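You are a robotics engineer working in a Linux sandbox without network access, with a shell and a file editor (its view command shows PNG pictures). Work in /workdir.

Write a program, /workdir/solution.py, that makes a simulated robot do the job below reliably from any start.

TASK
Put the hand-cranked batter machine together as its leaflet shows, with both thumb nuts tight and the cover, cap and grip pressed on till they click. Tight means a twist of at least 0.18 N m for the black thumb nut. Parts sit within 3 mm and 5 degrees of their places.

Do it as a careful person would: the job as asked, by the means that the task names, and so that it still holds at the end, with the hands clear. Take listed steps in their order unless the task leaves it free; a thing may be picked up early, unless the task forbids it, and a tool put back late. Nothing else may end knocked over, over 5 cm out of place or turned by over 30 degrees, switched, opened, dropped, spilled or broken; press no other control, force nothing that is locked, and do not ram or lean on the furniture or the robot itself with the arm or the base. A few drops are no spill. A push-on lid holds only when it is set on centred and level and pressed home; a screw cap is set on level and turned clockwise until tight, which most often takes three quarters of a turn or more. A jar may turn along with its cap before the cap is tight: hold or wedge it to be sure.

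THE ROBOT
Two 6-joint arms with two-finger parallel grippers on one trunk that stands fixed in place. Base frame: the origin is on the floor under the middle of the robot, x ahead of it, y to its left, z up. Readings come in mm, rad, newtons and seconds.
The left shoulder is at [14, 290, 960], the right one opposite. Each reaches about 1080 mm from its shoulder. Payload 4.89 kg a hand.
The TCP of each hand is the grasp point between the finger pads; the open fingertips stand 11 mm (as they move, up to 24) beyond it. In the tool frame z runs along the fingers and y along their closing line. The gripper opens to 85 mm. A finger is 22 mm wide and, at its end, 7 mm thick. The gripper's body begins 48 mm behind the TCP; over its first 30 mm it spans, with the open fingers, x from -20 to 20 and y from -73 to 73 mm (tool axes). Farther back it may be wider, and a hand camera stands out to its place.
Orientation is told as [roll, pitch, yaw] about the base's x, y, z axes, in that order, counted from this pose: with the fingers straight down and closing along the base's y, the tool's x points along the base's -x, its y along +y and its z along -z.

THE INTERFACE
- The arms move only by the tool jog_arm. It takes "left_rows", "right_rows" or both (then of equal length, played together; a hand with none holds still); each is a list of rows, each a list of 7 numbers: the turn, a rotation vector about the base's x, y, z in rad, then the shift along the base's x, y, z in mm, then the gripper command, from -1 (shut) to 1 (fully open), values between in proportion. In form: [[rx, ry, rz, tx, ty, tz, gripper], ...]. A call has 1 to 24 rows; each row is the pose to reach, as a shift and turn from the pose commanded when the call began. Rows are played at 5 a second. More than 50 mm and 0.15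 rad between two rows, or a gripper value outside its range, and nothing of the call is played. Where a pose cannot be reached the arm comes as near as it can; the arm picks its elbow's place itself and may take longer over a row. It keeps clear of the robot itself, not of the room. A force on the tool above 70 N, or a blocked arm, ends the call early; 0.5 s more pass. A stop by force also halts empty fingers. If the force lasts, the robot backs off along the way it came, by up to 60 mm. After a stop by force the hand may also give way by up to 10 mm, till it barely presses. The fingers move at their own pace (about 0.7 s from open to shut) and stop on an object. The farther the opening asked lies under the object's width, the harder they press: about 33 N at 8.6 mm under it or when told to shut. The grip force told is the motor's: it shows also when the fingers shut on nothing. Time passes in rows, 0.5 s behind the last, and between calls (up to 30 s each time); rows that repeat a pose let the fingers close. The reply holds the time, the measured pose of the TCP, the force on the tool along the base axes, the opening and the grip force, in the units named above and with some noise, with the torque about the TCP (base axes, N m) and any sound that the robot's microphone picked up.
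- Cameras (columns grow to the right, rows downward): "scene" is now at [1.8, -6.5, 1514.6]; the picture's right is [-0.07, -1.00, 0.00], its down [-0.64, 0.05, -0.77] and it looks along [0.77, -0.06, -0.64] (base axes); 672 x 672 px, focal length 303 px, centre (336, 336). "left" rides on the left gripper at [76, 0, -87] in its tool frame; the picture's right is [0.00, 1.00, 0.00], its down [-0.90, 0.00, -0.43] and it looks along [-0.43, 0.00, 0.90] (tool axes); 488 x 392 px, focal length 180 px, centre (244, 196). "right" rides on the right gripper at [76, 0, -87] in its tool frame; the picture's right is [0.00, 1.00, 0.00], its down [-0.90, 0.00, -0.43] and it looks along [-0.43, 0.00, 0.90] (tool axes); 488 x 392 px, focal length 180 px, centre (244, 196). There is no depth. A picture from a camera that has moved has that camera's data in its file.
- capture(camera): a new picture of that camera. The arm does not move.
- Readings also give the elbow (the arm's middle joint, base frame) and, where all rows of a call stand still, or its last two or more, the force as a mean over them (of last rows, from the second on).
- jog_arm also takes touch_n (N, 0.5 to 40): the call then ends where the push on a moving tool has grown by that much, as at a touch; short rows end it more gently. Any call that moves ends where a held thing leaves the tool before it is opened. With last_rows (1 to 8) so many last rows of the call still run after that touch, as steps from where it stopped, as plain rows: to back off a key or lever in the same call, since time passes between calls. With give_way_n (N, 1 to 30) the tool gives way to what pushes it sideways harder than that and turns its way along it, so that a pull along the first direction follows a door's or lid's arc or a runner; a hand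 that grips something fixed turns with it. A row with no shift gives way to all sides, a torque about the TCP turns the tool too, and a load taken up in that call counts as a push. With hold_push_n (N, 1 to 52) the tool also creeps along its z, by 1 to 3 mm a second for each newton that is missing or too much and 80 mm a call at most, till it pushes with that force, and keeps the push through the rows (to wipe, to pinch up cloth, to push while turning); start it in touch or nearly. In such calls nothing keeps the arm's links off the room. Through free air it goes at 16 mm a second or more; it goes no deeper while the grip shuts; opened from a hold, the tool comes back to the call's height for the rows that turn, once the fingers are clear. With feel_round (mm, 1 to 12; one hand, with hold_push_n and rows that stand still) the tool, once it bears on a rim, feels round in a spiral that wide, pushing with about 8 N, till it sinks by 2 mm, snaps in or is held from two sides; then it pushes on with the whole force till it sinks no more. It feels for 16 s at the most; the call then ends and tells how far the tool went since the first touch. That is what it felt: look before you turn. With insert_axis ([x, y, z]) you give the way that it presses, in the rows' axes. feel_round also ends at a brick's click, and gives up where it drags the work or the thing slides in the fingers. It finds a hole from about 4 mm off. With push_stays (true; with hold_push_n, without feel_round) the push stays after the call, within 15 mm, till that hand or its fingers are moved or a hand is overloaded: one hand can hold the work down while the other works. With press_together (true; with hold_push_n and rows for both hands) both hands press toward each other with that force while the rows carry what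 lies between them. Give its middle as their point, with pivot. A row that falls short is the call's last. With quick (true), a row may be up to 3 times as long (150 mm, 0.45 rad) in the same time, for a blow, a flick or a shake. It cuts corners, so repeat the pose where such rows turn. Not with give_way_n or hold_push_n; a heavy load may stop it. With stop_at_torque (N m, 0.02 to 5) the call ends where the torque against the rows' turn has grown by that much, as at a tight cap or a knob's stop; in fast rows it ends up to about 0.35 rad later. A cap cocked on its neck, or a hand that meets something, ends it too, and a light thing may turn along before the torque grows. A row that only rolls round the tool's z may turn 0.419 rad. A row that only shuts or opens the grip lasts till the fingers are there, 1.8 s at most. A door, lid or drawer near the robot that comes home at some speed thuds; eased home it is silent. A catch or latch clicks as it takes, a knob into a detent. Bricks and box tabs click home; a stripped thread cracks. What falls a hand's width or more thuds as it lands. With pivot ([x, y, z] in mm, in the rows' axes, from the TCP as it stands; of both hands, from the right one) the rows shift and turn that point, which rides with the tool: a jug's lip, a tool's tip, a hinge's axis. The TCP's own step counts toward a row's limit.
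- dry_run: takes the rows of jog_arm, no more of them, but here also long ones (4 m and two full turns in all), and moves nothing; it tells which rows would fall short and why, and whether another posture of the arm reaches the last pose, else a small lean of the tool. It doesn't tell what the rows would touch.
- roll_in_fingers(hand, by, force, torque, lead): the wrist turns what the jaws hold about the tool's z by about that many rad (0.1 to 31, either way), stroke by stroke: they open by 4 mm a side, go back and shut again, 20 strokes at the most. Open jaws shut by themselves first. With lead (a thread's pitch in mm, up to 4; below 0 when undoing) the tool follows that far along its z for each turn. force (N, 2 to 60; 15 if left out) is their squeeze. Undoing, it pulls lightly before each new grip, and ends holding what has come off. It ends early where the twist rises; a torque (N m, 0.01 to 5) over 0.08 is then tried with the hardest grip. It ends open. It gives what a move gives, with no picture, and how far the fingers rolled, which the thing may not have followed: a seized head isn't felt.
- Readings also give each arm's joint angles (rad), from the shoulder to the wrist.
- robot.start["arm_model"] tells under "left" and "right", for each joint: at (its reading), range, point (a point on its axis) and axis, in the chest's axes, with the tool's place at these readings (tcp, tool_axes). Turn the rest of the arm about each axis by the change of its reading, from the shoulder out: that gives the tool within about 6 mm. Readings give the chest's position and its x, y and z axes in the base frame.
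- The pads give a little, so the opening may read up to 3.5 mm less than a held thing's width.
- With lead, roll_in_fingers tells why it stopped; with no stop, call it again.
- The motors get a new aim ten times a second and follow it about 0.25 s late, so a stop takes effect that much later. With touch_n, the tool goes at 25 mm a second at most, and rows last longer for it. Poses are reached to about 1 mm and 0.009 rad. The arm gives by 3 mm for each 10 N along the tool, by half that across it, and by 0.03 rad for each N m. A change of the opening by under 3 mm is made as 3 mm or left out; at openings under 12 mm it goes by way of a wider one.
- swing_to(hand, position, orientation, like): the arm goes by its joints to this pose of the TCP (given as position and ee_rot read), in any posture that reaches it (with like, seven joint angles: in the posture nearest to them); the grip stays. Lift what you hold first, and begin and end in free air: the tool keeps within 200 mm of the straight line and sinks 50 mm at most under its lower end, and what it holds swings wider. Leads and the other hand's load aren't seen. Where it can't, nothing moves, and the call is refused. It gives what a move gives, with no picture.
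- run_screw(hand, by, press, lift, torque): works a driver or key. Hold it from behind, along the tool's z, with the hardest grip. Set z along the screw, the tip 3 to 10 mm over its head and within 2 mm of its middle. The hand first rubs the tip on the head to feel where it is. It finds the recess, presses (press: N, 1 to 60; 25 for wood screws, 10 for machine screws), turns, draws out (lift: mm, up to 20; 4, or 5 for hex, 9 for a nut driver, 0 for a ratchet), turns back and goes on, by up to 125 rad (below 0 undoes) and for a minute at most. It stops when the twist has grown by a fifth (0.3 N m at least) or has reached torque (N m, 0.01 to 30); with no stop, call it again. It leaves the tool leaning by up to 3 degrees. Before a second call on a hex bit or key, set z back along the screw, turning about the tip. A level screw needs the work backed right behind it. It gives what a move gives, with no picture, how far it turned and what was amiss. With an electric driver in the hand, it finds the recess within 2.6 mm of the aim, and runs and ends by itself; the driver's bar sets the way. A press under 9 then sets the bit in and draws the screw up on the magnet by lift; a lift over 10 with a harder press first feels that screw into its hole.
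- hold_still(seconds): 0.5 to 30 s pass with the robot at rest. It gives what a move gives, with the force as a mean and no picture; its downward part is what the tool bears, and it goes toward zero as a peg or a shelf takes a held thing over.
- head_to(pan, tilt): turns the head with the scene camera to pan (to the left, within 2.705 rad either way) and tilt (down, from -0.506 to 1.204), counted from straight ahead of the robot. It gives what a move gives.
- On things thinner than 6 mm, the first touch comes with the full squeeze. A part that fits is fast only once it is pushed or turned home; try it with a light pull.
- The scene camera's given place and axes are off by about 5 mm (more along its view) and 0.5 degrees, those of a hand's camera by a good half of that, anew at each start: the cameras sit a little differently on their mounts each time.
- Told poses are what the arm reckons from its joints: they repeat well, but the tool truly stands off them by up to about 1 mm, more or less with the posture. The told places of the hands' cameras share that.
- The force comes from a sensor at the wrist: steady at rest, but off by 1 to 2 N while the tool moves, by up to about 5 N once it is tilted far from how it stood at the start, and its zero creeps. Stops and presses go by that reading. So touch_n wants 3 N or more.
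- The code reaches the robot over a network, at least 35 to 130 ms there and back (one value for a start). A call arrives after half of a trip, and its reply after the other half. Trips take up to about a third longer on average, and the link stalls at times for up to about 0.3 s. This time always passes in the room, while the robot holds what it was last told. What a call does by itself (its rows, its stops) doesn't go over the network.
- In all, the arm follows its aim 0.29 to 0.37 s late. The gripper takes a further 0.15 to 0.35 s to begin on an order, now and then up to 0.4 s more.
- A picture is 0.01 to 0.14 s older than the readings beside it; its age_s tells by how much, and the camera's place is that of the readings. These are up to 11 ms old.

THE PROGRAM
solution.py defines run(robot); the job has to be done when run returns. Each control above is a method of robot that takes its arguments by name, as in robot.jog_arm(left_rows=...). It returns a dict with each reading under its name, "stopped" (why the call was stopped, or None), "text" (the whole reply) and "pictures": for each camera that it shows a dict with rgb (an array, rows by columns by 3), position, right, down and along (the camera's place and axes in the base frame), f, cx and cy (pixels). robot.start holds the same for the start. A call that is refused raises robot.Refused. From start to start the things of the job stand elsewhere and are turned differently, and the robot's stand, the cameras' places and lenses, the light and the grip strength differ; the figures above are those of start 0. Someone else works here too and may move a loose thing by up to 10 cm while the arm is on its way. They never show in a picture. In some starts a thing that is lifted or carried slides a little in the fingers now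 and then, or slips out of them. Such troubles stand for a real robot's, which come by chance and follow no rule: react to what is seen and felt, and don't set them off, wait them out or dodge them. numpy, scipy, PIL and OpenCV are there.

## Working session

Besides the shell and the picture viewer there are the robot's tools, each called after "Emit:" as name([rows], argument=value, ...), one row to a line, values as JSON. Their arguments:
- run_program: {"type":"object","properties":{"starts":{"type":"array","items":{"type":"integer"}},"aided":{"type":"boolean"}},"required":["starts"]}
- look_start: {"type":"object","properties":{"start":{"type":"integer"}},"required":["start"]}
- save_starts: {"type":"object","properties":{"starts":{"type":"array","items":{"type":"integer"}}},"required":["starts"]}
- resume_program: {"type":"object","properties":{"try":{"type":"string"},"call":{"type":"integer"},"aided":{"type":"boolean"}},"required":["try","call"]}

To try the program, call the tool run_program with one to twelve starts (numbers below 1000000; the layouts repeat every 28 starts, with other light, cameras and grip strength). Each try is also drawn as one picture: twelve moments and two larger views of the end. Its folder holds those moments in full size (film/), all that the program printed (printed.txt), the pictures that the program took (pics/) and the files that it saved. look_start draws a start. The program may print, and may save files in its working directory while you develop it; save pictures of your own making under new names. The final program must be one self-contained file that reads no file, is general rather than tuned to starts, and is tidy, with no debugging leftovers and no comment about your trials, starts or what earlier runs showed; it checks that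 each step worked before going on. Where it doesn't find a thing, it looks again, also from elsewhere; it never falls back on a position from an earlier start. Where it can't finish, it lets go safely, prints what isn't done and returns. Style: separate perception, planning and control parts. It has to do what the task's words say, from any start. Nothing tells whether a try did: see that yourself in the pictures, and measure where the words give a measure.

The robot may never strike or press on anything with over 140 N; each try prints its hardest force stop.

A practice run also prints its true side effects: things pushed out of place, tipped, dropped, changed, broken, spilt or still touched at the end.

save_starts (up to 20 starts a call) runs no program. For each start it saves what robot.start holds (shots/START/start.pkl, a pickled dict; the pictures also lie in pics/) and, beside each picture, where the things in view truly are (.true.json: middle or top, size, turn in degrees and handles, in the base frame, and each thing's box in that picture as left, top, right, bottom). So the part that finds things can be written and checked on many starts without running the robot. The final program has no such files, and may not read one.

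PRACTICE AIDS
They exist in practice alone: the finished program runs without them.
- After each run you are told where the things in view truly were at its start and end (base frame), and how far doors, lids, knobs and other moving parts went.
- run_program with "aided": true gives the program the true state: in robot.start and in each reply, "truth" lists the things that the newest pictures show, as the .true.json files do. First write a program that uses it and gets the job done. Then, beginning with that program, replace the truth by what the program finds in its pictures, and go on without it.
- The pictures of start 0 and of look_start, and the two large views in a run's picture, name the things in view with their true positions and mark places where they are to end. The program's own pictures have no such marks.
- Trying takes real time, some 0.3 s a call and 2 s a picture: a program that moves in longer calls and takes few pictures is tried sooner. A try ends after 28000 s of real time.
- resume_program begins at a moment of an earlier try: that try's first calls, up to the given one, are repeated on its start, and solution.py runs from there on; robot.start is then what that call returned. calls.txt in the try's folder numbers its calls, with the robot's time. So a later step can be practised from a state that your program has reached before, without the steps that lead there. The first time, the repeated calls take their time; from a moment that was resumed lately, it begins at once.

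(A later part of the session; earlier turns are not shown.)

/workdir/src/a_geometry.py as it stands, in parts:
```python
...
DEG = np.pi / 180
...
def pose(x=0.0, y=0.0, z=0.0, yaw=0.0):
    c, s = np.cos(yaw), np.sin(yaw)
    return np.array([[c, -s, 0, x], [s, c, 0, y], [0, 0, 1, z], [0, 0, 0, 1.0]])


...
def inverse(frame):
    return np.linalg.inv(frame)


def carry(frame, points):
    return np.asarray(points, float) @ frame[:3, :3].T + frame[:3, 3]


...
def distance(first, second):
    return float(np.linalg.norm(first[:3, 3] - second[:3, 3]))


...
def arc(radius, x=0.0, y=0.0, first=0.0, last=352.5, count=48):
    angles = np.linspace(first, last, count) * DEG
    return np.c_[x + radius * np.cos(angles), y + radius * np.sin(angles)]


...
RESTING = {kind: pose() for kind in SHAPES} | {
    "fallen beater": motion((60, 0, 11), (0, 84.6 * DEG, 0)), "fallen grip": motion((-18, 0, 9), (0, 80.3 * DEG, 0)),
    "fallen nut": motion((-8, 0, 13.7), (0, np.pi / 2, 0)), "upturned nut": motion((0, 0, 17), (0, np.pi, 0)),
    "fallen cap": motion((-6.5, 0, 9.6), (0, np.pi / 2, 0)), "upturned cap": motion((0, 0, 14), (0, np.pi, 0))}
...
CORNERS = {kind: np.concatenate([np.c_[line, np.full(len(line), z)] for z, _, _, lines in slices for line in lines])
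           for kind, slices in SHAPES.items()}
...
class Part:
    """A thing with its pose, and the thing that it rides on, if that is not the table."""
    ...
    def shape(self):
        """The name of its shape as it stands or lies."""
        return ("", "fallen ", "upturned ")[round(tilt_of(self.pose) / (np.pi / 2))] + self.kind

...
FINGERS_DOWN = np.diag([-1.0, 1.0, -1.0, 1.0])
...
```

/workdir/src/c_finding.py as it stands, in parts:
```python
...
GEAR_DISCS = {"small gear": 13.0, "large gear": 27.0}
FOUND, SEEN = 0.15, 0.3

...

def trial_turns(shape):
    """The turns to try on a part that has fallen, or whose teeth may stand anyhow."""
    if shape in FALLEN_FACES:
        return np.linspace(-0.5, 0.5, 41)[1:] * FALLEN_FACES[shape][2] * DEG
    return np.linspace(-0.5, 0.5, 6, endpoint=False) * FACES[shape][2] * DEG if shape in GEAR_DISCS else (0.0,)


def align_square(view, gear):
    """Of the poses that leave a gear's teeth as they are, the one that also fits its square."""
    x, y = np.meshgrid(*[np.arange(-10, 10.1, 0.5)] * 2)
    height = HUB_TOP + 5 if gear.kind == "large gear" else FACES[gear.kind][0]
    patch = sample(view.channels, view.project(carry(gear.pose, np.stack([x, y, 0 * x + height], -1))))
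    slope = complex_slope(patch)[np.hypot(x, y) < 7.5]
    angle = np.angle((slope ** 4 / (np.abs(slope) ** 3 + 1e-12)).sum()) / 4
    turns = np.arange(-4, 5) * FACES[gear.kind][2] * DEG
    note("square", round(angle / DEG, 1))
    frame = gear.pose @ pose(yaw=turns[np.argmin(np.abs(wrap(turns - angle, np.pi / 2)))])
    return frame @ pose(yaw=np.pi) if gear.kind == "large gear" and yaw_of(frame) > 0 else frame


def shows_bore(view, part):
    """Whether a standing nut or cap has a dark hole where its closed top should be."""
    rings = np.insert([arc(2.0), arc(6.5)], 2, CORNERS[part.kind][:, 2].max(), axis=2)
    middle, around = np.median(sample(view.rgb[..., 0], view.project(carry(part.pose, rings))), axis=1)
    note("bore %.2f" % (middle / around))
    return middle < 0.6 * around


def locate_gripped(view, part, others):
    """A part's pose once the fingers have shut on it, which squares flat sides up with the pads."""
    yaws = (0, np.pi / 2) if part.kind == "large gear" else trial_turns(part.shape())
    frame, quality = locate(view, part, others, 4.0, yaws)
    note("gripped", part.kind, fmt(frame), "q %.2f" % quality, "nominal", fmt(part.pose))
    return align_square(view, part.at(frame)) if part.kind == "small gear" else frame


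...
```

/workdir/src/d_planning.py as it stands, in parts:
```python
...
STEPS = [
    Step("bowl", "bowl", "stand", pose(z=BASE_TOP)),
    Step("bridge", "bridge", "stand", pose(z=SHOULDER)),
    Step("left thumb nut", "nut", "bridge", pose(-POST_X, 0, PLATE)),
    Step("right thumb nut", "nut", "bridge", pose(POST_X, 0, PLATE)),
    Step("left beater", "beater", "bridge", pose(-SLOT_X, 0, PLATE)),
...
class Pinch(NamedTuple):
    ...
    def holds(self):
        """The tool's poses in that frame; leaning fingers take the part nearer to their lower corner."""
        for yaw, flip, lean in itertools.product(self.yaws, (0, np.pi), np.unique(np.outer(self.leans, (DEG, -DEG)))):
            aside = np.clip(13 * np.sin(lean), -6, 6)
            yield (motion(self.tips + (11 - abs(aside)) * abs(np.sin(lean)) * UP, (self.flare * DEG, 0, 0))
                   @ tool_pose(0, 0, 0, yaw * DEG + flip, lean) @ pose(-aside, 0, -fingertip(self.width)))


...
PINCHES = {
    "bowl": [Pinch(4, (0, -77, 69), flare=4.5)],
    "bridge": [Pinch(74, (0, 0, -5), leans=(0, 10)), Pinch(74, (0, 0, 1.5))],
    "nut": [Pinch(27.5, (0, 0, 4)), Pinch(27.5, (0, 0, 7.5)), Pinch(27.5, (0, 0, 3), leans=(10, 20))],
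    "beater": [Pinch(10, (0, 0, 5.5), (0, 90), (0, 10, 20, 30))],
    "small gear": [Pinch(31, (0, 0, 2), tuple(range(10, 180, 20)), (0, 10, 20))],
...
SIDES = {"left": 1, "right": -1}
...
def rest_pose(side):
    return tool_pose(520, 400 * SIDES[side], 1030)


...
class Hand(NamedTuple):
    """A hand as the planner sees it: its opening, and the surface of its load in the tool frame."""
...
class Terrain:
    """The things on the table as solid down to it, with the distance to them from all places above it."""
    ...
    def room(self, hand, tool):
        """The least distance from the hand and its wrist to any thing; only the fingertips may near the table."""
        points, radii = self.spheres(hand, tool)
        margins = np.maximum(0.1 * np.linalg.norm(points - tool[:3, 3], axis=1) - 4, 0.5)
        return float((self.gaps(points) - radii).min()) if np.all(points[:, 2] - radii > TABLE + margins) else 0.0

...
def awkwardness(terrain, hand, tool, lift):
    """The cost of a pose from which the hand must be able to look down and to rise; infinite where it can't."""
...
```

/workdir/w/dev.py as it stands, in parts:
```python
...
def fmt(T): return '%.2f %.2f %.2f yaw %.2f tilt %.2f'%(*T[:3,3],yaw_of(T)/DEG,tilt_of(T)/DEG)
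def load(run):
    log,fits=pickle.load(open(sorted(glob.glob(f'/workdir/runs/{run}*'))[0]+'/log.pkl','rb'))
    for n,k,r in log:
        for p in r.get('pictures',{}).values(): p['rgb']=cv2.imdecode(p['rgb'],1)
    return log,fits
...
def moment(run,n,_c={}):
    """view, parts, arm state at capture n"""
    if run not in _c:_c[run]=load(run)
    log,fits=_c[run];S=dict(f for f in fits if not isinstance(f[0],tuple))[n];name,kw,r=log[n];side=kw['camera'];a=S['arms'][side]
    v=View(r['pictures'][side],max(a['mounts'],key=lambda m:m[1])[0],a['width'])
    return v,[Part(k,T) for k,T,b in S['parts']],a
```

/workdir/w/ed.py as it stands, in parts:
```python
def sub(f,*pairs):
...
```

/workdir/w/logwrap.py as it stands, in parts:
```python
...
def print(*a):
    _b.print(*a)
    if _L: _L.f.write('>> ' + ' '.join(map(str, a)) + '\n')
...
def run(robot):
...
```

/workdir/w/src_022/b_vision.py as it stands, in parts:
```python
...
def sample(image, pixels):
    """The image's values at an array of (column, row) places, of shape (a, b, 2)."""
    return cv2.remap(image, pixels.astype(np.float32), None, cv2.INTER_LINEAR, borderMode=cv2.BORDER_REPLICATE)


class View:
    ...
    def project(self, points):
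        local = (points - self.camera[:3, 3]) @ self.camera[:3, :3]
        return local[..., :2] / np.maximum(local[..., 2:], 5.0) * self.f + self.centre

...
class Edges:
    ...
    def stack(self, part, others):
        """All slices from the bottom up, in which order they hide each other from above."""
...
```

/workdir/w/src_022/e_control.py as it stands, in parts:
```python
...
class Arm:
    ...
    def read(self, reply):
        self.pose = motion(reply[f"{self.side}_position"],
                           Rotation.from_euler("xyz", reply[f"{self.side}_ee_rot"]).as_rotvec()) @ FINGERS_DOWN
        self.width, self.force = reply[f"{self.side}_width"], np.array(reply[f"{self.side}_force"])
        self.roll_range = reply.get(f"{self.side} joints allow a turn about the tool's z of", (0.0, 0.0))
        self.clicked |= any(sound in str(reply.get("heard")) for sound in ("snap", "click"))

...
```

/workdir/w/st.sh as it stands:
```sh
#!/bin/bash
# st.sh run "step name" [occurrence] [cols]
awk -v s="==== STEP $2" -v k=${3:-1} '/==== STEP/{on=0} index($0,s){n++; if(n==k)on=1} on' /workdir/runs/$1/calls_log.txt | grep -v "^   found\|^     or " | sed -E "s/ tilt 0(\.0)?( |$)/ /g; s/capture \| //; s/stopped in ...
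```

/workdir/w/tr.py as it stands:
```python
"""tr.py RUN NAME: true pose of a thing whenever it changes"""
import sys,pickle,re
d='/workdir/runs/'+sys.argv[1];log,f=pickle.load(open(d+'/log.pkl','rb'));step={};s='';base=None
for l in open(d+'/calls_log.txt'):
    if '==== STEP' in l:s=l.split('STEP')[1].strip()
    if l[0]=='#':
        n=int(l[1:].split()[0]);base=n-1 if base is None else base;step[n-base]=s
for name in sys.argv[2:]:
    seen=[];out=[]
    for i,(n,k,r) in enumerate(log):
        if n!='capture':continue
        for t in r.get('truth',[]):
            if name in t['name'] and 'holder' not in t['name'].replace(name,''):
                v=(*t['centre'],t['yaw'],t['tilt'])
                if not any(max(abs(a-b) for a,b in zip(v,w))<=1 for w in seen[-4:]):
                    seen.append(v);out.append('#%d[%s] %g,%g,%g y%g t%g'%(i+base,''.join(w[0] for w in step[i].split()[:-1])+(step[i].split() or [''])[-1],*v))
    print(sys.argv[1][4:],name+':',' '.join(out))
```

```bash
cd /workdir && cat > w/t22.py <<'E'
exec(open('w/dev.py').read())
import re
note=lambda *a:0
ims=[];D=[]
for d in sorted(glob.glob('runs/025_*')):
    L=open(d+'/calls_log.txt').read().split('\n');run=d[5:]
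    for i,l in enumerate(L):
        if l.startswith('   bore'):
            n=int(L[i-2][1:].split()[0]);w=L[i-1].split();kind=w[1]
            v,P,a=moment(run,n);p=Part(kind,pose(*map(float,w[2:5]),float(w[6])*DEG))
            up='tilt 180' not in L[i-2] and not (run.endswith('60') and n>600)
            x,y=np.meshgrid(*[np.arange(-14,14.1,.25)]*2)
            patch=sample(v.rgb,v.project(carry(p.pose,np.stack([x,y,0*x+CORNERS[kind][:,2].max()],-1))))
            D.append((kind,up,patch,l.split()[1]))
    moment.__defaults__[0].clear()
pickle.dump(D,open('w/bores.pkl','wb'))
D.sort(key=lambda d:(d[0],d[1]))
ims=[]
for k,up,p,b in D:
    im=Image.fromarray((np.clip(p*(1 if k=='cap' else 2),0,1)**.8*255).astype('u1'));ImageDraw.Draw(im).text((2,2),f'{up} {b}',fill=(255,255,0));ims.append(im)
W=Image.new('RGB',(113*9,113*((len(ims)+8)//9)))
for i,im in enumerate(ims):W.paste(im,(113*(i%9),113*(i//9)))
W.save('w/a.png')
E
python w/t22.py
```

```text
(no output)
```

View /workdir/w/a.png

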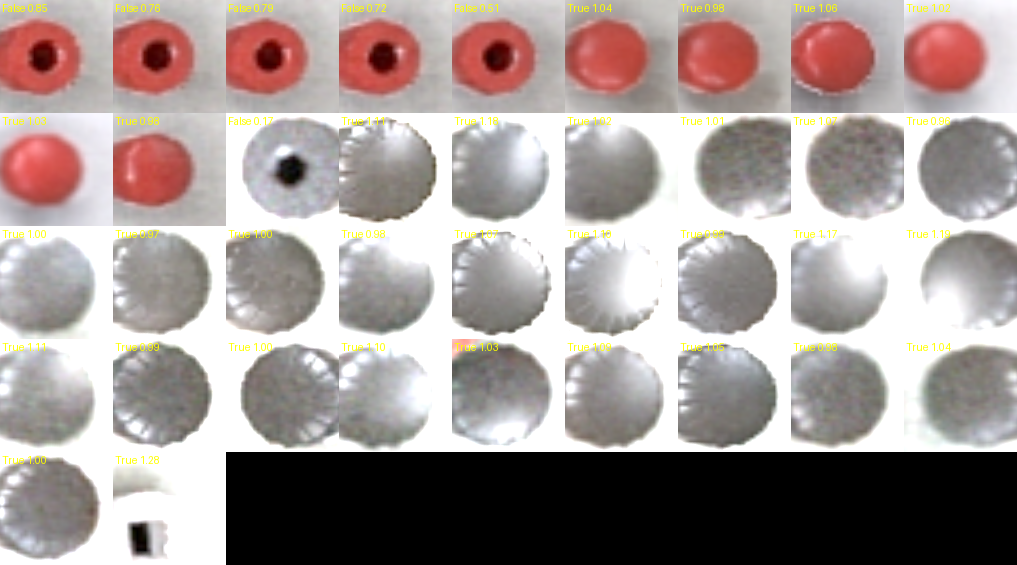

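```bash
cd /workdir && cat w/ed.py && python - <<'E'
exec(open('w/dev.py').read())
for k,up,p,b in sorted(pickle.load(open('w/bores.pkl','rb')),key=lambda d:d[:2]):
    r=sample(p[...,0],np.array([arc(2.5),arc(6.5)])*4+56)
    print(k,up,'%.2f'%(r[0].min()/np.median(r[1])),end=' | ')
E
```

```text
def sub(f,*pairs):
    import glob
    f=glob.glob('/workdir/src/'+f+'_*')[0] if len(f)==1 else f
    s=open(f).read()
    for a,b in zip(pairs[::2],pairs[1::2]):
        if isinstance(a,tuple):
            i=s.index(a[0]);j=s.index(a[1],i) if a[1] else len(s);s=s[:i]+b+s[j:]
        else:
            assert a in s,(f,a)
            s=s.replace(a,b)
    open(f,'w').write(s)
cap False 0.28 | cap False 0.28 | cap False 0.27 | cap False 0.24 | cap False 0.28 | cap True 1.01 | cap True 0.94 | cap True 0.99 | cap True 0.96 | cap True 0.94 | cap True 0.90 | nut False 0.02 | nut True 0.94 | nut True 0.97 | nut True 0.94 | nut True 0.96 | nut True 0.91 | nut True 0.92 | nut True 0.94 | nut True 0.92 | nut True 0.91 | nut True 0.87 | nut True 0.93 | nut True 0.94 | nut True 0.93 | nut True 0.98 | nut True 1.01 | nut True 0.84 | nut True 0.93 | nut True 0.92 | nut True 0.99 | nut True 0.95 | nut True 0.95 | nut True 0.94 | nut True 0.87 | nut True 0.88 | nut True 0.95 | nut True 1.02 | 
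```

```bash
cd /workdir && python - <<'E'
exec(open('w/ed.py').read())
sub('c','''[arc(2.0), arc(6.5)]''','''[arc(2.5), arc(6.5)]''',
('    middle, around = np.median(','def locate_gripped'),'''    middle, around = sample(view.rgb[..., 0], view.project(carry(part.pose, rings)))
    note("bore %.2f" % (middle.min() / np.median(around)))
    return middle.min() < 0.55 * np.median(around)


''',
('def trial_turns','def align_square'),'''def trial_turns(shape):
    """The turns to try on a shape whose yaw is known only roughly."""
    span, count = TURNS_TO_TRY.get(shape, (0, 1))
    return (np.arange(count) - count // 2) * span / count * DEG


''',
'FOUND, SEEN =','''TURNS_TO_TRY = {"small gear": (40, 6), "large gear": (20, 6), "fallen beater": (30, 10), "fallen grip": (360, 40),
                "fallen nut": (180, 20), "fallen cap": (180, 20)}     # their span in degrees, and how many
FOUND, SEEN =''',
'''    yaws = (0, np.pi / 2) if part.kind == "large gear" else trial_turns(part.shape())
''','''    yaws = (0, np.pi / 2) if part.kind == "large gear" else [yaw for yaw in trial_turns(part.shape()) if abs(yaw) < 0.5]
''')
E
cat > w/t23.py <<'E'
exec(open('w/dev.py').read())
def state(run,name,k):
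    log,fits=pickle.load(open(f'runs/{run}/log.pkl','rb'))
    S=[f for f in fits if isinstance(f[0],tuple) and f[0][1]==name][k][1]
    P=[Part(k,T) for k,T,b in S['parts']]
    for p,(k,T,b),h in zip(P,S['parts'],S['handled']): p.base=None if b is None else P[b];p.handled=h
    done={k:P[i] for k,i in S['done'].items()};st=[s for s in STEPS if s.name==name][0]
    return P,done,st
TOOLS={s:rest_pose(s) for s in SIDES}
if __name__=='__main__':
  for run,name,k in (('025_start42','right small gear',-1),('025_start61','left beater',2),('025_start61','left beater',-1)):
    P,done,st=state(run,name,k);p=[p for p in P if p.handled and p not in done.values()][0];print(p.shape(),fmt(p.pose))
    O=[q for q in P if q is not p];T=Terrain(O);best=[]
    for pinch in PINCHES[p.shape()]:
      for hold in inverse(RESTING[p.shape()])@list(pinch.holds()):
        for side in SIDES:
            t=p.pose@hold;h=Hand(side,pinch.width+14)
            best.append((round(T.room(h,t),1),round(awkwardness(T,h,t,60),1),side,fmt(t@FINGERS_DOWN)))
    print(*sorted(best)[-4:],sep='\n')
    print([(q.kind,q.pose[:2,3].round()) for q in O if distance(q.pose,p.pose)<130])
E
python w/t23.py
```

```text
small gear 667.50 -99.36 740.00 yaw -4.43 tilt 0.00
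(0.0, inf, 'right', '668.04 -101.30 767.95 yaw -74.43 tilt 10.00')
(0.0, inf, 'right', '668.04 -101.30 767.95 yaw 105.57 tilt 10.00')
(0.0, inf, 'right', '668.61 -103.38 768.70 yaw -74.43 tilt 20.00')
(0.0, inf, 'right', '668.61 -103.38 768.70 yaw 105.57 tilt 20.00')
[('stand', array([764., -42.])), ('bowl', array([764., -42.])), ('grip', array([ 650., -131.]))]
fallen beater 910.86 -192.51 751.00 yaw 164.78 tilt 84.60
(48.8, inf, 'left', '895.91 -188.44 769.68 yaw -15.22 tilt 24.00')
(48.8, inf, 'left', '899.09 -189.31 769.29 yaw -15.22 tilt 33.00')
(48.8, inf, 'right', '895.91 -188.44 769.68 yaw -15.22 tilt 24.00')
(48.8, inf, 'right', '899.09 -189.31 769.29 yaw -15.22 tilt 33.00')
[]
fallen beater 777.57 -172.57 751.00 yaw 135.00 tilt 84.60
(0.0, inf, 'right', '768.95 -163.95 769.29 yaw -45.00 tilt 33.00')
(0.0, inf, 'right', '768.95 -163.95 769.29 yaw 135.00 tilt 33.00')
(0.0, inf, 'right', '772.97 -167.97 767.37 yaw -45.00 tilt 47.00')
(0.0, inf, 'right', '772.97 -167.97 767.37 yaw 135.00 tilt 47.00')
[('small gear', array([ 698., -208.])), ('nut', array([ 783., -138.]))]
```

```bash
cd /workdir && bash w/st.sh 025_start45 "cover" 2 170 | tail -32; grep "found cover\|found propped" runs/025_start45/calls_log.txt | tail -8 | cut -c1-150
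```

```text
#313 TRUE 720,-267 z740 yaw -96 
 sight cover 720.0 -267.7 740.0 yaw -95.7 q 0.76 moved 0.2
#314 r1 p 720.1,-268.1,800.2 r 1.264 F -0.6,0.1,0.1 Tz-0.01 w84.7 
#315 r7 touch_=8.0 p 719.7,-268.2,765 r 1.264 F -0.5,0.1,0.1 Tz-0.02 w84.7 
#316 r1 p 719.7,-268.2,765.1 r 1.264 F -0.5,0.2,0.5 Tz-0.02 w67.7 
#317 TRUE 720,-267 z740 yaw -96 
 gripped cover 720.2 -267.9 740.0 yaw -95.9 tilt 0.7 q 0.78 nominal 720.1 -268.5 740.0 yaw -95.6 tilt 0.7
#318 r3 touch_=12.0 p 720.3,-268,780.5 r 1.264 F -0.5,0.4,-0.5 Tz-0.03 w67.7 
#319 r16 p 751.7,-1,974.6 r 1.398 F -0.5,-0.1,-0.5 Tz-0.02 w67.7 
#320 TRUE 752,0 z949 yaw -88 
 carried cover 752.1 -0.5 949.4 yaw -88.3 tilt 0.3 -> 752.3 0.1 947.8 yaw -88.1 tilt 0.3 n 386 from 195 to 219
 sight bridge 744.2 -46.3 864.0 yaw -88.0 q 0.87 moved 0.7
 goal 744.2 -46.3 874.0 yaw -88.0 tool 744.0 -47.4 900.3 yaw 80.2 
#321 r3 p 744.7,-48.1,974.2 r 1.398 F -0.5,0.4,0 Tz-0.03 w67.7 
#322 r3 p 744.2,-47.5,940.4 r 1.398 F -0.6,0.1,-0.2 Tz-0.01 w67.7 
#323 r22 touch_=5.0 p 743.9,-46.2,900.5 r 1.398 F -0.5,0.6,1.3 Tz-0.03 w67.7 {'touch'}
 gap [-0.1 1.2 -1.1]
#324 r1 p 744,-47.4,900.6 r 1.398 F -0.5,-0.3,0.3 Tz-0.02 w81.9 
#325 r4 p 744,-47.3,935.6 r 1.398 F -0.2,-0.2,-0.6 Tz-0.02 w81.9 
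#326 r2 p 744.8,-45.4,935.2 r 1.398 F -0.4,-0.1,-0.2 Tz-0.02 w81.9 
#327 r1 p 744.8,-45.4,935.4 r 1.398 F -0.5,-0.2,0 Tz-0.01 w36.0 
#328 r2 p 744,-45.4,935.4 r 1.398 F -0.4,0.1,-0.2 Tz-0.01 w36.0 
#329 r7 touch_=4.0 p 743.9,-45.4,925.6 r 1.398 F -0.4,-0.3,1.1 Tz-0.02 w36.0 {'touch'}
 press from 0.2
#330 r4 hold_p=15 p 744.3,-45.1,925.1 r 1.398 F -1.6,-0.9,15 Tz-0.03 w36.4 
#331 r2 p 744.2,-45,925.5 r 1.398 F -0.8,-0.1,2.9 Tz-0.02 w36.0 
#332 r4 hold_p=25 p 744.5,-45.2,924.6 r 1.398 F -2.1,-1.6,22.5 Tz-0.01 w34.0 {'heard': 'snap'}
#333 r2 p 744.2,-45.7,924.8 r 1.398 F -0.6,-0.7,4.3 Tz-0.03 w34.7 
#334 r3 p 743.8,-45.9,951.9 r 1.398 F -0.4,0.3,-0.1 Tz-0.02 w36.0 
#335 r1 p 743.8,-45.9,951.9 r 1.398 F -0.4,0.2,-0.1 Tz-0.01 w85.3 
#336 TRUE 744,-45 z874 yaw -88 
 seated cover 744.4 -45.6 874.0 yaw -88.1 q 0.61 off 0.5 0.0
   found propped 636.7 -70.5 739.3 yaw -1.1 tilt 3.2 0.99
   found cover | cover 770.5 -335.4 740.0 yaw -99.9 tilt 0.0 0.73 0.70
   found propped 673.5 -287.8 739.8 yaw -1.9 tilt 1.1 0.59
   found cover | cover 770.4 -335.5 740.0 yaw -99.9 tilt 0.0 0.71 0.70
   found cover | cover 720.2 -267.7 740.0 yaw -95.6 tilt 0.0 0.69 0.76 | cover 719.1 -263.3 756.0 yaw -95.6 tilt 0.0 0.37 0.30
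   found propped 720.3 -267.0 738.9 yaw -95.7 tilt 1.1 0.78
   found propped 623.8 96.0 740.9 yaw -89.4 tilt 2.1 0.68
   found propped 859.0 -133.6 740.2 yaw -0.0 tilt 4.4 0.93
```

```bash
cd /workdir && bash w/st.sh 025_start45 "grip" 2 170 | tail -16;  bash w/st.sh 025_start46 "bridge" 2 170 | grep -v "^#[0-9]* [lr][0-9]* p" | tail -32 | head -22
```

```text
#486 r3 touch_=12.0 p 670,-233.2,784.1 r 0.004,-0.267,-1.564 F -0.1,0.7,-0.8 Tz-0.01 w24.8 
#487 r16 p 736.1,-110.1,991.3 r 0,1.14,-2.323 F -2.3,-2.7,3 Tz-0.01 w24.8 
#488 TRUE 747,-99 z958 yaw -88 
 carried grip 746.5 -99.8 960.1 yaw 46.9 -> 746.6 -99.8 960.4 yaw 47.1 n 104 from 64 to 64
 sight bridge 744.6 -45.8 864.0 yaw -88.2 q 0.72 moved 0.3
 crank 744.6 -45.8 903.3 yaw -87.8 tilt 2.0 q 0.51
 goal 746.7 -100.0 910.4 yaw 47.2 tilt 2.0 tool 736.6 -112.0 940.6 yaw -135.5 tilt 66.7
#489 r1 p 736.5,-112.7,990.6 r -0.053,1.168,-2.372 F -1.8,-2.2,3 Tz-0.02 w24.8 
#490 r2 p 736.5,-111.9,976.5 r -0.053,1.168,-2.37 F -2,-2.5,3.2 Tz0 w24.8 
#491 r20 touch_=5.0 p 736.1,-112.2,945.8 r -0.053,1.17,-2.37 F -1.9,-2.4,4.7 Tz0 w24.8 {'touch'}
 gap [-0.4 -0.2 3.3]
#492 r4 hold_p=8.0 feel_r=4.0 p 734.3,-114.6,944.9 r -0.042,1.171,-2.346 F -1.1,-3.9,10 Tz-0.05 w24.8 {'the right tool went since the first touc': [-1.8, -2.4, -0.5], 'he
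#493 r2 p 733.8,-114.5,946.2 r -0.058,1.164,-2.358 F -1.8,-2.3,2.6 Tz-0.01 w24.8 
 gap [-3. -2.4 3.6]
#494 r7 touch_=12.0 p 733.9,-114.2,976.9 r -0.058,1.164,-2.36 F -2.2,-2.4,2.3 Tz-0.05 w24.8 
>> grip: there is no way there
 sight stand 762.8 -33.0 740.0 yaw -92.2 q 0.83 moved 3.1
 goal 762.8 -33.0 864.0 yaw -92.2 tool 763.0 -32.6 877.0 yaw -92.5 tilt 5.2
#62 l21 touch_=5.0 p 763.3,-32.6,898 r 0,-0.093,-1.611 F -0.8,0.3,-1.7 Tz-0.02 w74.0 {'touch'}
 gap [ 0.3 -0. 21. ]
#63 l4 hold_p=8.0 feel_r=4.0 p 762.8,-29.8,887.3 r 0,-0.157,-1.618 F 0,0.1,-0.7 Tz-0.01 w74.0 {'it sank and bears again, or is held from two sides; the commanded pose is 
#64 TRUE 762,-30 z863 yaw -93 tilt 6
 carried bridge 762.9 -30.6 874.4 yaw -92.4 tilt 3.7 -> 762.8 -30.2 874.6 yaw -92.2 tilt 4.0 n 397 from 241 to 241
 gap [-0.2 1.7 10.1]
#65 l6 touch_=12.0 p 763,-30.1,914.2 r 0,-0.157,-1.618 F -0.5,-0.3,-2.7 Tz-0.02 w74.0 
#67 TRUE 761,-65 z912 yaw -92 tilt 1
 carried bridge 762.0 -64.8 911.9 yaw -92.0 tilt 0.7 -> 762.1 -64.8 911.5 yaw -92.0 tilt 0.7 n 370 from 297 to 296
 sight stand 763.0 -32.5 740.0 yaw -91.8 q 0.67 moved 0.6
 goal 763.0 -32.5 864.0 yaw -91.8 tool 763.2 -32.3 877.3 yaw -92.0 tilt 3.1
#70 l21 touch_=5.0 p 762.8,-32.4,897.7 r -0.004,-0.055,-1.611 F -0.3,-0.1,-1.9 Tz0 w74.0 {'touch'}
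 gap [-0.5 -0.1 20.4]
#71 l4 hold_p=8.0 feel_r=4.0 p 762.8,-30.9,887.7 r 0,-0.118,-1.607 F 0.4,0,-0.2 Tz-0.02 w74.0 {'it sank and bears again, or is held from two sides; the commanded pose is 
#72 TRUE 762,-30 z864 yaw -92 tilt 6
 carried bridge 763.1 -31.3 874.6 yaw -91.9 tilt 3.6 -> 763.3 -30.8 874.4 yaw -92.0 tilt 4.0 n 385 from 246 to 245
 gap [-0.4 0.7 10.3]
#73 l6 touch_=12.0 p 762.9,-31.1,914.7 r 0.002,-0.112,-1.607 F -0.2,0,-3.2 Tz-0.01 w74.0 
#75 TRUE 761,-63 z913 yaw -92 
 carried bridge 762.7 -62.7 911.8 yaw -91.9 -> 762.7 -62.6 911.8 yaw -92.0 n 361 from 291 to 290
```

```bash
cd /workdir && python w/tr.py 025_start45 cover crank\ arm large; bash w/st.sh 025_start45 "grip" 3 170 | tail -34 | cut -c1-140; grep -h "^#492" runs/025_start45/calls_log.txt | cut -c130-400; grep -n "heard" runs/025_start45/calls_log.txt | sed -E "s/^[0-9]+:(#[0-9]+).*'heard': ('[^']*').*/\1 \2/" | tr '\n' ' '
```

```text
start45 cover: #3[] 770,-336,754 y-100 t0 #303[cover] 720,-267,754 y-96 t0 #320[cover] 752,0,963 y-88 t0 #336[cover] 744,-45,888 y-88 t0 #502[grip] 744,-46,889 y-91 t0 #540[grip] 744,-45,889 y-84 t0
start45 crank arm: #3[] 617,77,755 y-92 t0 #350[crank] 624,71,755 y-90 t0 #369[crank] 745,-71,966 y-88 t0 #375[crank] 745,-72,919 y-88 t0 #378[crank] 745,-72,918 y-88 t2 #540[grip] 744,-71,919 y-90 t1
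start45 large: #3[] 665,-309,764 y-104 t0 #261[lgear] 674,-288,764 y-101 t0 #282[lgear] 767,-45,950 y-88 t0 #286[lgear] 744,-45,899 y-88 t0
#518 l3 touch_=12.0 p 670.5,-234.8,783.9 r 0,-0.26,-1.564 F 1,-0.7,-1.1 Tz-0.06 w24.8 
#519 l24 p 688.2,-119.4,953.2 r -0.037,0.824,1.341 F 0.5,-0.6,-1.2 Tz-0.1 w24.8 
#520 l7 p 738.4,-89.1,989.1 r -0.059,1.109,2.078 F 0.7,-3.2,0.1 Tz0.11 w24.8 
#521 TRUE 746,-101 z956 yaw 168 tilt 3
 carried grip 746.5 -99.8 958.1 yaw -57.7 tilt 2.2 -> 746.6 -100.2 958.3 yaw -57.7 tilt 2.2 n 105 from 51 to 52
 sight bridge 744.1 -46.9 864.0 yaw -89.4 q 0.71 moved 1.2
 crank 744.1 -46.9 903.3 yaw -88.3 tilt 2.0 q 0.39
 goal 745.8 -101.2 910.4 yaw -58.3 tilt 2.0 tool 737.7 -90.2 941.0 yaw 118.6 tilt 63.6
#522 l1 p 737.3,-90.1,988.9 r -0.059,1.106,2.068 F 0.8,-2.8,0.3 Tz0.07 w24.8 
#523 l2 p 737.4,-90,976.6 r -0.059,1.106,2.07 F 1.2,-2.4,0.4 Tz0.01 w24.8 
#524 l20 touch_=5.0 p 737.4,-90.4,945.6 r -0.063,1.113,2.066 F 0.8,-2.7,1.5 Tz0.06 w24.8 {'touch'}
 gap [-0.2 -0.3 2.7]
#525 l4 hold_p=8.0 feel_r=4.0 p 736.6,-90.2,944.2 r -0.07,1.119,2.065 F 0.4,-3.4,8 Tz0.01 w24.8 {'the left tool went since the first touch':
#526 l2 p 736.8,-90.5,945 r -0.061,1.11,2.065 F 0.6,-2.6,2 Tz0.05 w24.8 
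 gap [-0.9 -0.3 2.1]
#527 l2 p 736.7,-90.3,945 r -0.061,1.112,2.054 F 0.4,-3.3,2.9 Tz0.1 w24.8 
#528 l1 p 737.2,-91.2,944.3 r -0.068,1.105,2.049 F 1.1,-3.1,0.4 Tz0.05 w38.8 
#529 l4 p 737.2,-91.1,978.8 r -0.068,1.105,2.049 F 1.1,-3,-0.7 Tz0.03 w38.8 
#530 l9 p 745,-102.8,981.5 r 2.056 F 0.2,-0.1,0.3 Tz-0.01 w38.8 
#531 l1 p 745,-102.8,981.5 r 2.056 F 0.2,0.1,0.3 Tz-0.01 w0.0 
#532 l2 p 745,-102.8,981.5 r 2.056 F 0.5,0,0.4 Tz-0.01 w0.0 
#533 l7 touch_=4.0 p 744.6,-102.8,974.1 r 2.056 F 0.5,0,2.3 Tz0.01 w0.0 {'touch'}
 press from 2.5
#534 l4 hold_p=15 p 744.8,-103.4,973 r 2.056 F 0.3,-1.9,13.3 Tz-0.01 w0.0 
#535 l2 p 744.8,-103.7,973.9 r 2.056 F 0.4,-0.6,6.6 Tz-0.01 w0.0 
#536 l4 hold_p=25 p 744.6,-103.8,972 r 2.056 F 0.7,-2.5,23.8 Tz0.02 w0.0 {'heard': 'snap'}
#537 l2 p 744.7,-103.7,972.7 r 2.056 F 0.2,-1.4,7.4 Tz0.01 w0.0 
#538 l3 p 745,-103.5,999.4 r 2.056 F 0.9,0.4,0.1 Tz0 w0.0 
#539 l1 p 745,-103.5,999.4 r 2.056 F 0.3,0.1,0.2 Tz0 w50.0 
#540 TRUE 744,-100 z913 yaw 164 tilt 1
 seated grip 743.2 -98.9 910.5 yaw -58.3 tilt 2.0 q 0.67 off 2.9 0.0
#541 l16 p 519.9,399.8,1029.8 r -0.004 F 1.2,-0.1,0.4 Tz0.01 w50.0 
>> The batter machine is together.
 real time 1946 cpu 239 rss 558
.05 w24.8 {'the right tool went since the first touc': [-1.8, -2.4, -0.5], 'heard': 'pop'}
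#332 'snap' #425 'snap' #492 'pop' #536 'snap' 
```

View /workdir/runs/025_start45/film.png

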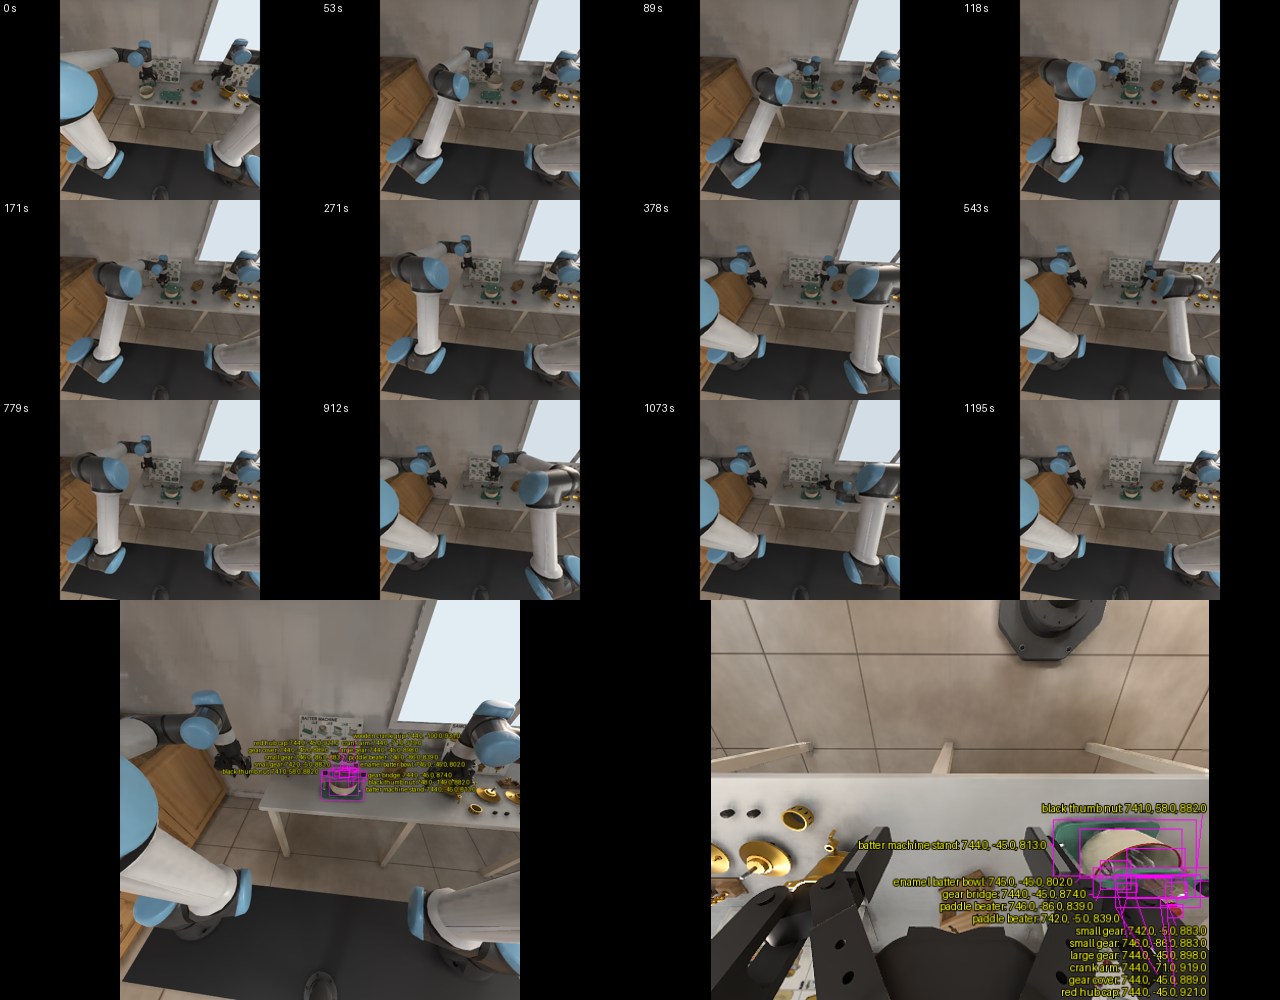

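```bash
cd /workdir && grep -o "'heard': '[^']*'" runs/*/calls_log.txt | grep -v "'snap'\|thud\|'click'" | sort | uniq -c; python - <<'E'
exec(open('w/dev.py').read())
log,fits=pickle.load(open('runs/025_start45/log.pkl','rb'))
print(log[492][2]['text'][:900])
for n in (488,502,504,507,521,540):
    print(n,[(t['name'][:10],t['centre'],t['yaw'],t['tilt']) for t in log[n][2].get('truth',[]) if any(k in t['name'] for k in('cover','large','crank','cap'))])
E
for r in runs/022_start{21,22,23,25,26,27,28,29,30,31} runs/025_start4{6,7}; do bash w/st.sh ${r#runs/} grip $(grep -c "STEP grip" $r/calls_log.txt) 250 | grep "gap\|hold_p\|press from" | sed -E "s/ p [-0-9.,]+ r [-0-9.,]+//; s/Tz.*w[0-9.]+//; s/#[0-9]+ [lr]4//; s/\{'(the|it).*/ /" | tr '\n' ' '; echo; done
```

```text
      1 runs/020_start16/calls_log.txt:'heard': 'pop'
      1 runs/025_start45/calls_log.txt:'heard': 'pop'
time_s: 1072.7
left_position: [519.6, 399.6, 1029.4]
left_ee_rot: [-0.002, -0.002, 0.0]
left_force: [0.7, -0.3, 0.0]
left_mean force: [0.62, -0.22, 0.16]
left_wrist_torque: [0.05, 0.1, 0.01]
left_width: 85.3
left_finger_force: 0.0
left_joint angles: [-0.251, -0.084, 0.0, 1.946, 1.864, 1.569, -0.253]
left_elbow: [27.0, 403.8, 1383.0]
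right_position: [734.3, -114.6, 944.9]
right_ee_rot: [-0.042, 1.171, -2.346]
right_force: [-1.1, -3.9, 10.0]
right_mean force: [-1.73, -3.02, 10.71]
right_wrist_torque: [-0.05, 0.03, -0.05]
right_width: 24.8
right_finger_force: 32.6
right_joint angles: [0.009, 0.686, 0.0, 1.906, 3.602, 0.822, 2.756]
right_elbow: [329.1, -409.9, 1288.9]
right joints allow a turn about the tool's z of: [0.175, -5.76]
the right tool went since the first touch: [-1.8, -2.4, -0.5]
chest position: [-0.1, 0.1, 960.1]
chest axes: [[1.0, 0.0, 0.0002], [0.0, 1.0, 0.0], [-0.0002, 0.0, 1
488 [('large gear', [744.0, -46.0, 898.0], -88.0, 0), ('crank arm', [745.0, -72.0, 918.0], -88.0, 2), ('gear cover', [744.0, -45.0, 888.0], -88.0, 0), ('red hub ca', [744.0, -46.0, 921.0], 171.0, 0), ('wooden cra', [747.0, -99.0, 976.0], -88.0, 0)]
502 [('large gear', [744.0, -46.0, 898.0], -89.0, 0), ('crank arm', [744.0, -72.0, 919.0], -89.0, 1), ('gear cover', [744.0, -46.0, 889.0], -91.0, 0), ('red hub ca', [744.0, -46.0, 921.0], 170.0, 0), ('wooden cra', [670.0, -245.0, 752.0], -9.0, 80)]
504 [('large gear', [744.0, -46.0, 898.0], -89.0, 0), ('crank arm', [744.0, -72.0, 919.0], -89.0, 1), ('gear cover', [744.0, -46.0, 889.0], -91.0, 0), ('red hub ca', [744.0, -46.0, 921.0], 170.0, 0), ('wooden cra', [670.0, -245.0, 752.0], -9.0, 80)]
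507 [('large gear', [744.0, -46.0, 898.0], -89.0, 0), ('crank arm', [744.0, -72.0, 919.0], -89.0, 1), ('gear cover', [744.0, -46.0, 889.0], -91.0, 0), ('red hub ca', [744.0, -46.0, 921.0], 170.0, 0), ('wooden cra', [670.0, -245.0, 752.0], -9.0, 80)]
521 [('large gear', [744.0, -46.0, 898.0], -89.0, 0), ('crank arm', [744.0, -72.0, 919.0], -89.0, 1), ('gear cover', [744.0, -46.0, 889.0], -91.0, 0), ('wooden cra', [746.0, -101.0, 975.0], 168.0, 3)]
540 [('large gear', [744.0, -45.0, 898.0], -89.0, 0), ('crank arm', [744.0, -71.0, 919.0], -90.0, 1), ('gear cover', [744.0, -45.0, 889.0], -84.0, 0), ('red hub ca', [744.0, -45.0, 921.0], 170.0, 0), ('wooden cra', [744.0, -100.0, 931.0], 164.0, 1)]
 gap [ 0.2 -0.4 1.3]  hold_p=7.0 F -0.4,-0.1,7.1    gap [ 0.5 -0.2 1.2]  press from 1.8  hold_p=15 F 0.3,0.1,15.1    hold_p=25 F -0.2,-0.8,22.8  {'heard': 'snap'} 
 gap [0.1 0. 1.4]  hold_p=7.0 F 0.1,-0.5,8.2    gap [0.2 0.2 1.3]  press from 2.1  hold_p=15 F 0.9,-0.5,13.6  {'heard': 'snap'} 
 gap [ 0.4 -0.2 1.3]  hold_p=7.0 F -0.2,0.1,7.3    gap [ 0.5 -0.1 1.3]  press from 1.9  hold_p=15 F -0.7,0.2,14.6    hold_p=25 F -0.3,0.4,22.6  {'heard': 'snap'} 
 gap [ 0.1 -0.1 1.2]  hold_p=7.0 F 0.7,-0.7,7    gap [-0. 0.1 2.1]  hold_p=8.0 feel_r=4.0 F 0.6,-1.2,2.4     gap [2.6 3. 1.4]  press from 2.2  hold_p=15 F 0,-0.7,14.3    hold_p=25 F -0.8,-0.1,22.7  {'heard': 'snap'} 
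 gap [ 0.5 -0.2 0.8]  hold_p=7.0 F -0.8,-0.2,7.5    gap [ 0.5 -0.1 0.9]  press from 1.4  hold_p=15 F -1.8,-0.9,14.6  {'heard': 'snap'} 
 gap [-0.2 0.1 1.1]  hold_p=7.0 F -0.4,-0.3,6.2    gap [-0.2 0.2 1.1]  press from 1.7  hold_p=15 F -0.9,0,14.6    hold_p=25 F -2.6,0.3,23  {'heard': 'snap'} 
 gap [0.3 0.2 1.4]  hold_p=7.0 F 0.6,-0.3,6    gap [0.4 0.2 1.3]  press from 2.4  hold_p=15 F -0.7,-0.7,13.5  {'heard': 'snap'} 
 gap [0.3 0.4 1.1]  hold_p=7.0 F -0.5,-0.4,6.5    gap [-0.2 -0.1 1.1]  press from 1.5  hold_p=15 F 0,-0.2,15    hold_p=25 F 0.1,-0.3,22.4  {'heard': 'snap'} 
 gap [ 0.3 -0.1 1.7]  hold_p=7.0 F -0.5,-0.8,6.9    gap [ 0.1 -0.1 1.6]  press from 2.1  hold_p=15 F -1.2,0,13.7  {'heard': 'snap'} 
 gap [ 0.5 -0.1 0.9]  hold_p=7.0 F -0.5,-0.4,6    gap [ 0. -0.2 0.8]  press from 1.7  hold_p=15 F 1,-0.6,14.1  {'heard': 'snap'} 
 gap [-0.3 0. 1.1]  hold_p=7.0 F 0.1,-0.9,6.7    gap [-0.2 0.1 1.2]  press from 1.7  hold_p=15 F 0.7,-0.9,14.2  {'heard': 'snap'} 
 gap [-0.2 -0.2 11. ]  hold_p=8.0 feel_r=4.0 F 1.8,-2.7,3.9     gap [0.1 0.3 2.4]  press from 2.1  hold_p=15 F -1.4,-0.3,13.3  {'heard': 'snap'} 
```

```bash
cd /workdir && grep -n -B7 -A3 "'pop'" runs/020_start16/calls_log.txt | sed -E "s/ insert=\[0, 0, -1\]//" | cut -c1-190; for r in runs/02[025]_*; do echo -n "$(grep -o "'heard': '[^']*'" $r/calls_log.txt | grep -o "snap\|click" | cut -c1 | tr -d '\n') "; done; echo; for r in runs/022_start{21,22,23,25,26,27,28,29,30,31} runs/025_start4{5,6,7}; do for s in cover cap; do bash w/st.sh ${r#runs/} $s $(grep -c "STEP $s" $r/calls_log.txt) 250 | grep "gap\|hold_p\|press from" | sed -E "s/ p [-0-9.,]+ r [-0-9.,]+ F [-0-9.,]+//; s/Tz.*w[0-9.]+//; s/#[0-9]+ [lr]4//; s/\{'(the|it).*/ /; s/hold_p=//; s/\{'heard': //" | tr '\n' ' ' | tr -s ' '; done; echo; done
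```

```text
731-   sight bridge 757.2 -10.3 864.0 yaw -84.7 tilt 0.0 q 0.67 moved 0.7
732-   sight crank 760.3 -7.8 903.3 yaw -82.6 tilt 0.8 q 0.21 moved 0.7
733-   goal 767.1 -60.4 913.8 yaw 7.6 tilt 1.6 tool 767.3 -59.1 952.4 yaw 7.6 tilt 1.6
734-#452 960s r n1  p 767.2,-59.4,1000.8 r -0.03,-0.002,0.134 F -1.3,1.1,0.8 T -0.11,-0.16,0 w24.4 
735-#453 961s r n2  p 767.1,-58.3,988.6 r -0.03,-0.002,0.134 F -1.1,1.5,0.8 T -0.17,-0.14,0.02 w24.4 
736-#454 964s r n19 touch_=5.0 p 767.9,-59.5,964.9 r -0.03,-0.002,0.134 F -1.2,0.9,2 T -0.19,-0.15,-0.02 w24.4 {'stopped': 'touch'}
737-   gap [ 0.7 -0.4 11. ]
738:#455 982s r n4 hold_p=8.0 feel_r=4.0 p 763.8,-63.5,957.3 r -0.045,-0.019,0.134 F 0,0,8.2 T -0.17,-0.15,0.01 w24.4 {'the right tool went since the first touc': [-3.9, -3.9, -7.5], 'heard'
739-#456 983s r n2  p 763.4,-62.9,957.8 r -0.043,-0.014,0.136 F -0.9,1.8,2.4 T -0.13,-0.07,0.02 w24.4 
740-   gap [-3.3 -4.2  3.9]
741-#457 985s r n7 touch_=12.0 p 763.5,-63.2,988.4 r -0.043,-0.014,0.134 F -1.3,1.4,0.3 T -0.15,-0.16,0 w24.4 
sss ss sss ss ss sss ss sss ss s sss sss  sss sss sss  sss sss sss sss sss sss sss    sss sss sss s  s  
 gap [ 0.2 0.5 -1.1] press from 0.6 15 25 'snap'}  gap [ 0.1 0.3 -0.5] press from 0.1 15 25 'snap'} 
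 gap [0.4 0. 0.3] press from 0.5 15 'snap'}  gap [ 0.4 0.1 -0.2] press from 0.2 15 'snap'} 
 gap [-0.1 0.6 0.3] press from 0.6 15 25 'snap'}  gap [0.2 0. 0.2] press from 0.0 15 25 35 'snap'} 
 gap [0.2 0.8 0.5] press from 0.6 15 25 'snap'}  gap [0.4 0.4 6.5] 8.0 feel_r=4.0 gap [0.3 4.2 0.1] press from 0.1 15 25 35 'snap'} 
 gap [ 0.2 0.6 -2.1] press from 0.1 15 'snap'}  gap [ 0.1 0.7 -0.1] press from -0.4 15 25 'snap'} 
 gap [ 0.2 1.1 -1.4] press from 0.4 15 25 'snap'}  gap [ 0.3 -0.3 -0.1] press from -0.3 15 25 'snap'} 
 gap [0.3 0.8 0.9] 7.0 gap [0.3 0.8 0.8] press from 1.0 15 25 'snap'}  gap [ 0.4 0.7 -0.2] press from 0.5 15 'snap'} 
 gap [ 0.3 -0. 0.4] press from -0.1 15 'snap'}  gap [ 0.1 -0.1 0.2] press from -0.7 15 25 'snap'} 
 gap [0.5 0.8 8.6] 8.0 feel_r=4.0 gap [ 1.3 2.5 -0.4] press from 0.9 15 'snap'}  gap [0.3 0.2 0.5] press from 0.4 15 25 35 'snap'} 
 gap [ 0.4 1.1 -0.1] press from 0.4 15 25 'snap'}  gap [ 0.3 0.4 -0.3] press from -0.4 15 25 'snap'} 
 gap [-0.1 1.2 -1.1] press from 0.2 15 25 'snap'}  gap [0. 0.1 0. ] press from -0.4 15 25 35 'snap'} 
 gap [ 0.3 0.5 -1.3] press from 0.2 15 25 'snap'}  gap [ 0.1 -0.4 0.4] press from -0.3 15 'snap'} 
 gap [-0. 1.4 -1.4] press from 0.6 15 25 'snap'}  gap [-0.2 0.5 -0.2] press from 0.0 15 25 35 'snap'} 
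```

```bash
cd /workdir && tail -12 runs/025_start60/calls_log.txt | cut -c1-220; tail -3 runs/025_start60/calls.txt | cut -c1-200; python - <<'E'
import pickle
log,fits=pickle.load(open('runs/025_start60/log.pkl','rb'))
for n in range(630,len(log)):
    if log[n][0]=='capture': print(n,len(log[n][2].get('truth',[])),end='; ')
print(log[-1][2]['text'][-300:])
E
ls runs/025_start60 runs/025_start60/pics | tail -8; ls runs/025_start60/pics | wc -l; df -h /workdir | tail -1; du -sh runs
```

```text
#649 1583s l n10  p 519.5,399,1029.5 r -0.004,0.003,-0.005 F 1.2,0.1,-0.5 T 0.01,0.16,-0.02 w84.9 
#650 1585s r n1  p 520.2,-399.6,1029.5 r -0.006,0,0.003 F 0.3,0.3,-0.2 T -0.06,0.02,-0.01 w85.2 
#651 1586s r n1  p 520.2,-399.6,1029.5 r -0.006,0,0.003 F 0.2,0.4,-0.1 T -0.08,0.01,0 w42.8 
#652 1590s r n14  p 890,-184.4,812.4 r -0.007,0.002,0.005 F -0.1,0,0 T -0.04,-0.04,0 w42.8 
#653 capture
   sight cap 890.4 -187.3 740.0 yaw -0.0 tilt 0.0 q 0.99 moved 2.3
   bore 0.51
>> cap: it stands on its head
>> Stopped: the cap failed 6 times
#654 1595s r n14  p 519.8,-399.4,1029.7 r 0,0,-0.005 F -0.1,0.1,0 T -0.02,-0.02,-0.01 w42.8 
>> Not done: cap, grip
   real time 2854 cpu 319 rss 567
652 1590.0 s jog_arm
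653 1590.1 s capture
654 1594.6 s jog_arm
641 0; 643 0; 646 0; 648 0; 653 0; nt angles: [-0.251, -0.082, 0.0, 1.943, 1.861, 1.571, -0.246]
right_elbow: [28.1, -405.0, 1383.9]
right joints allow a turn about the tool's z of: [3.316, -2.793]
chest position: [-0.0, 0.0, 959.9]
chest axes: [[1.0, -0.0001, 0.0], [0.0001, 1.0, 0.0], [0.0, 0.0, 1.0]]
head pan, tilt: [-0.037, 0.798]
701_right.json
701_right.png
705_left.json
705_left.png
707_left.json
707_left.png
712_right.json
712_right.png
288
/dev/vda        252G  4.4G   77G   6% /
2.7G	runs
```

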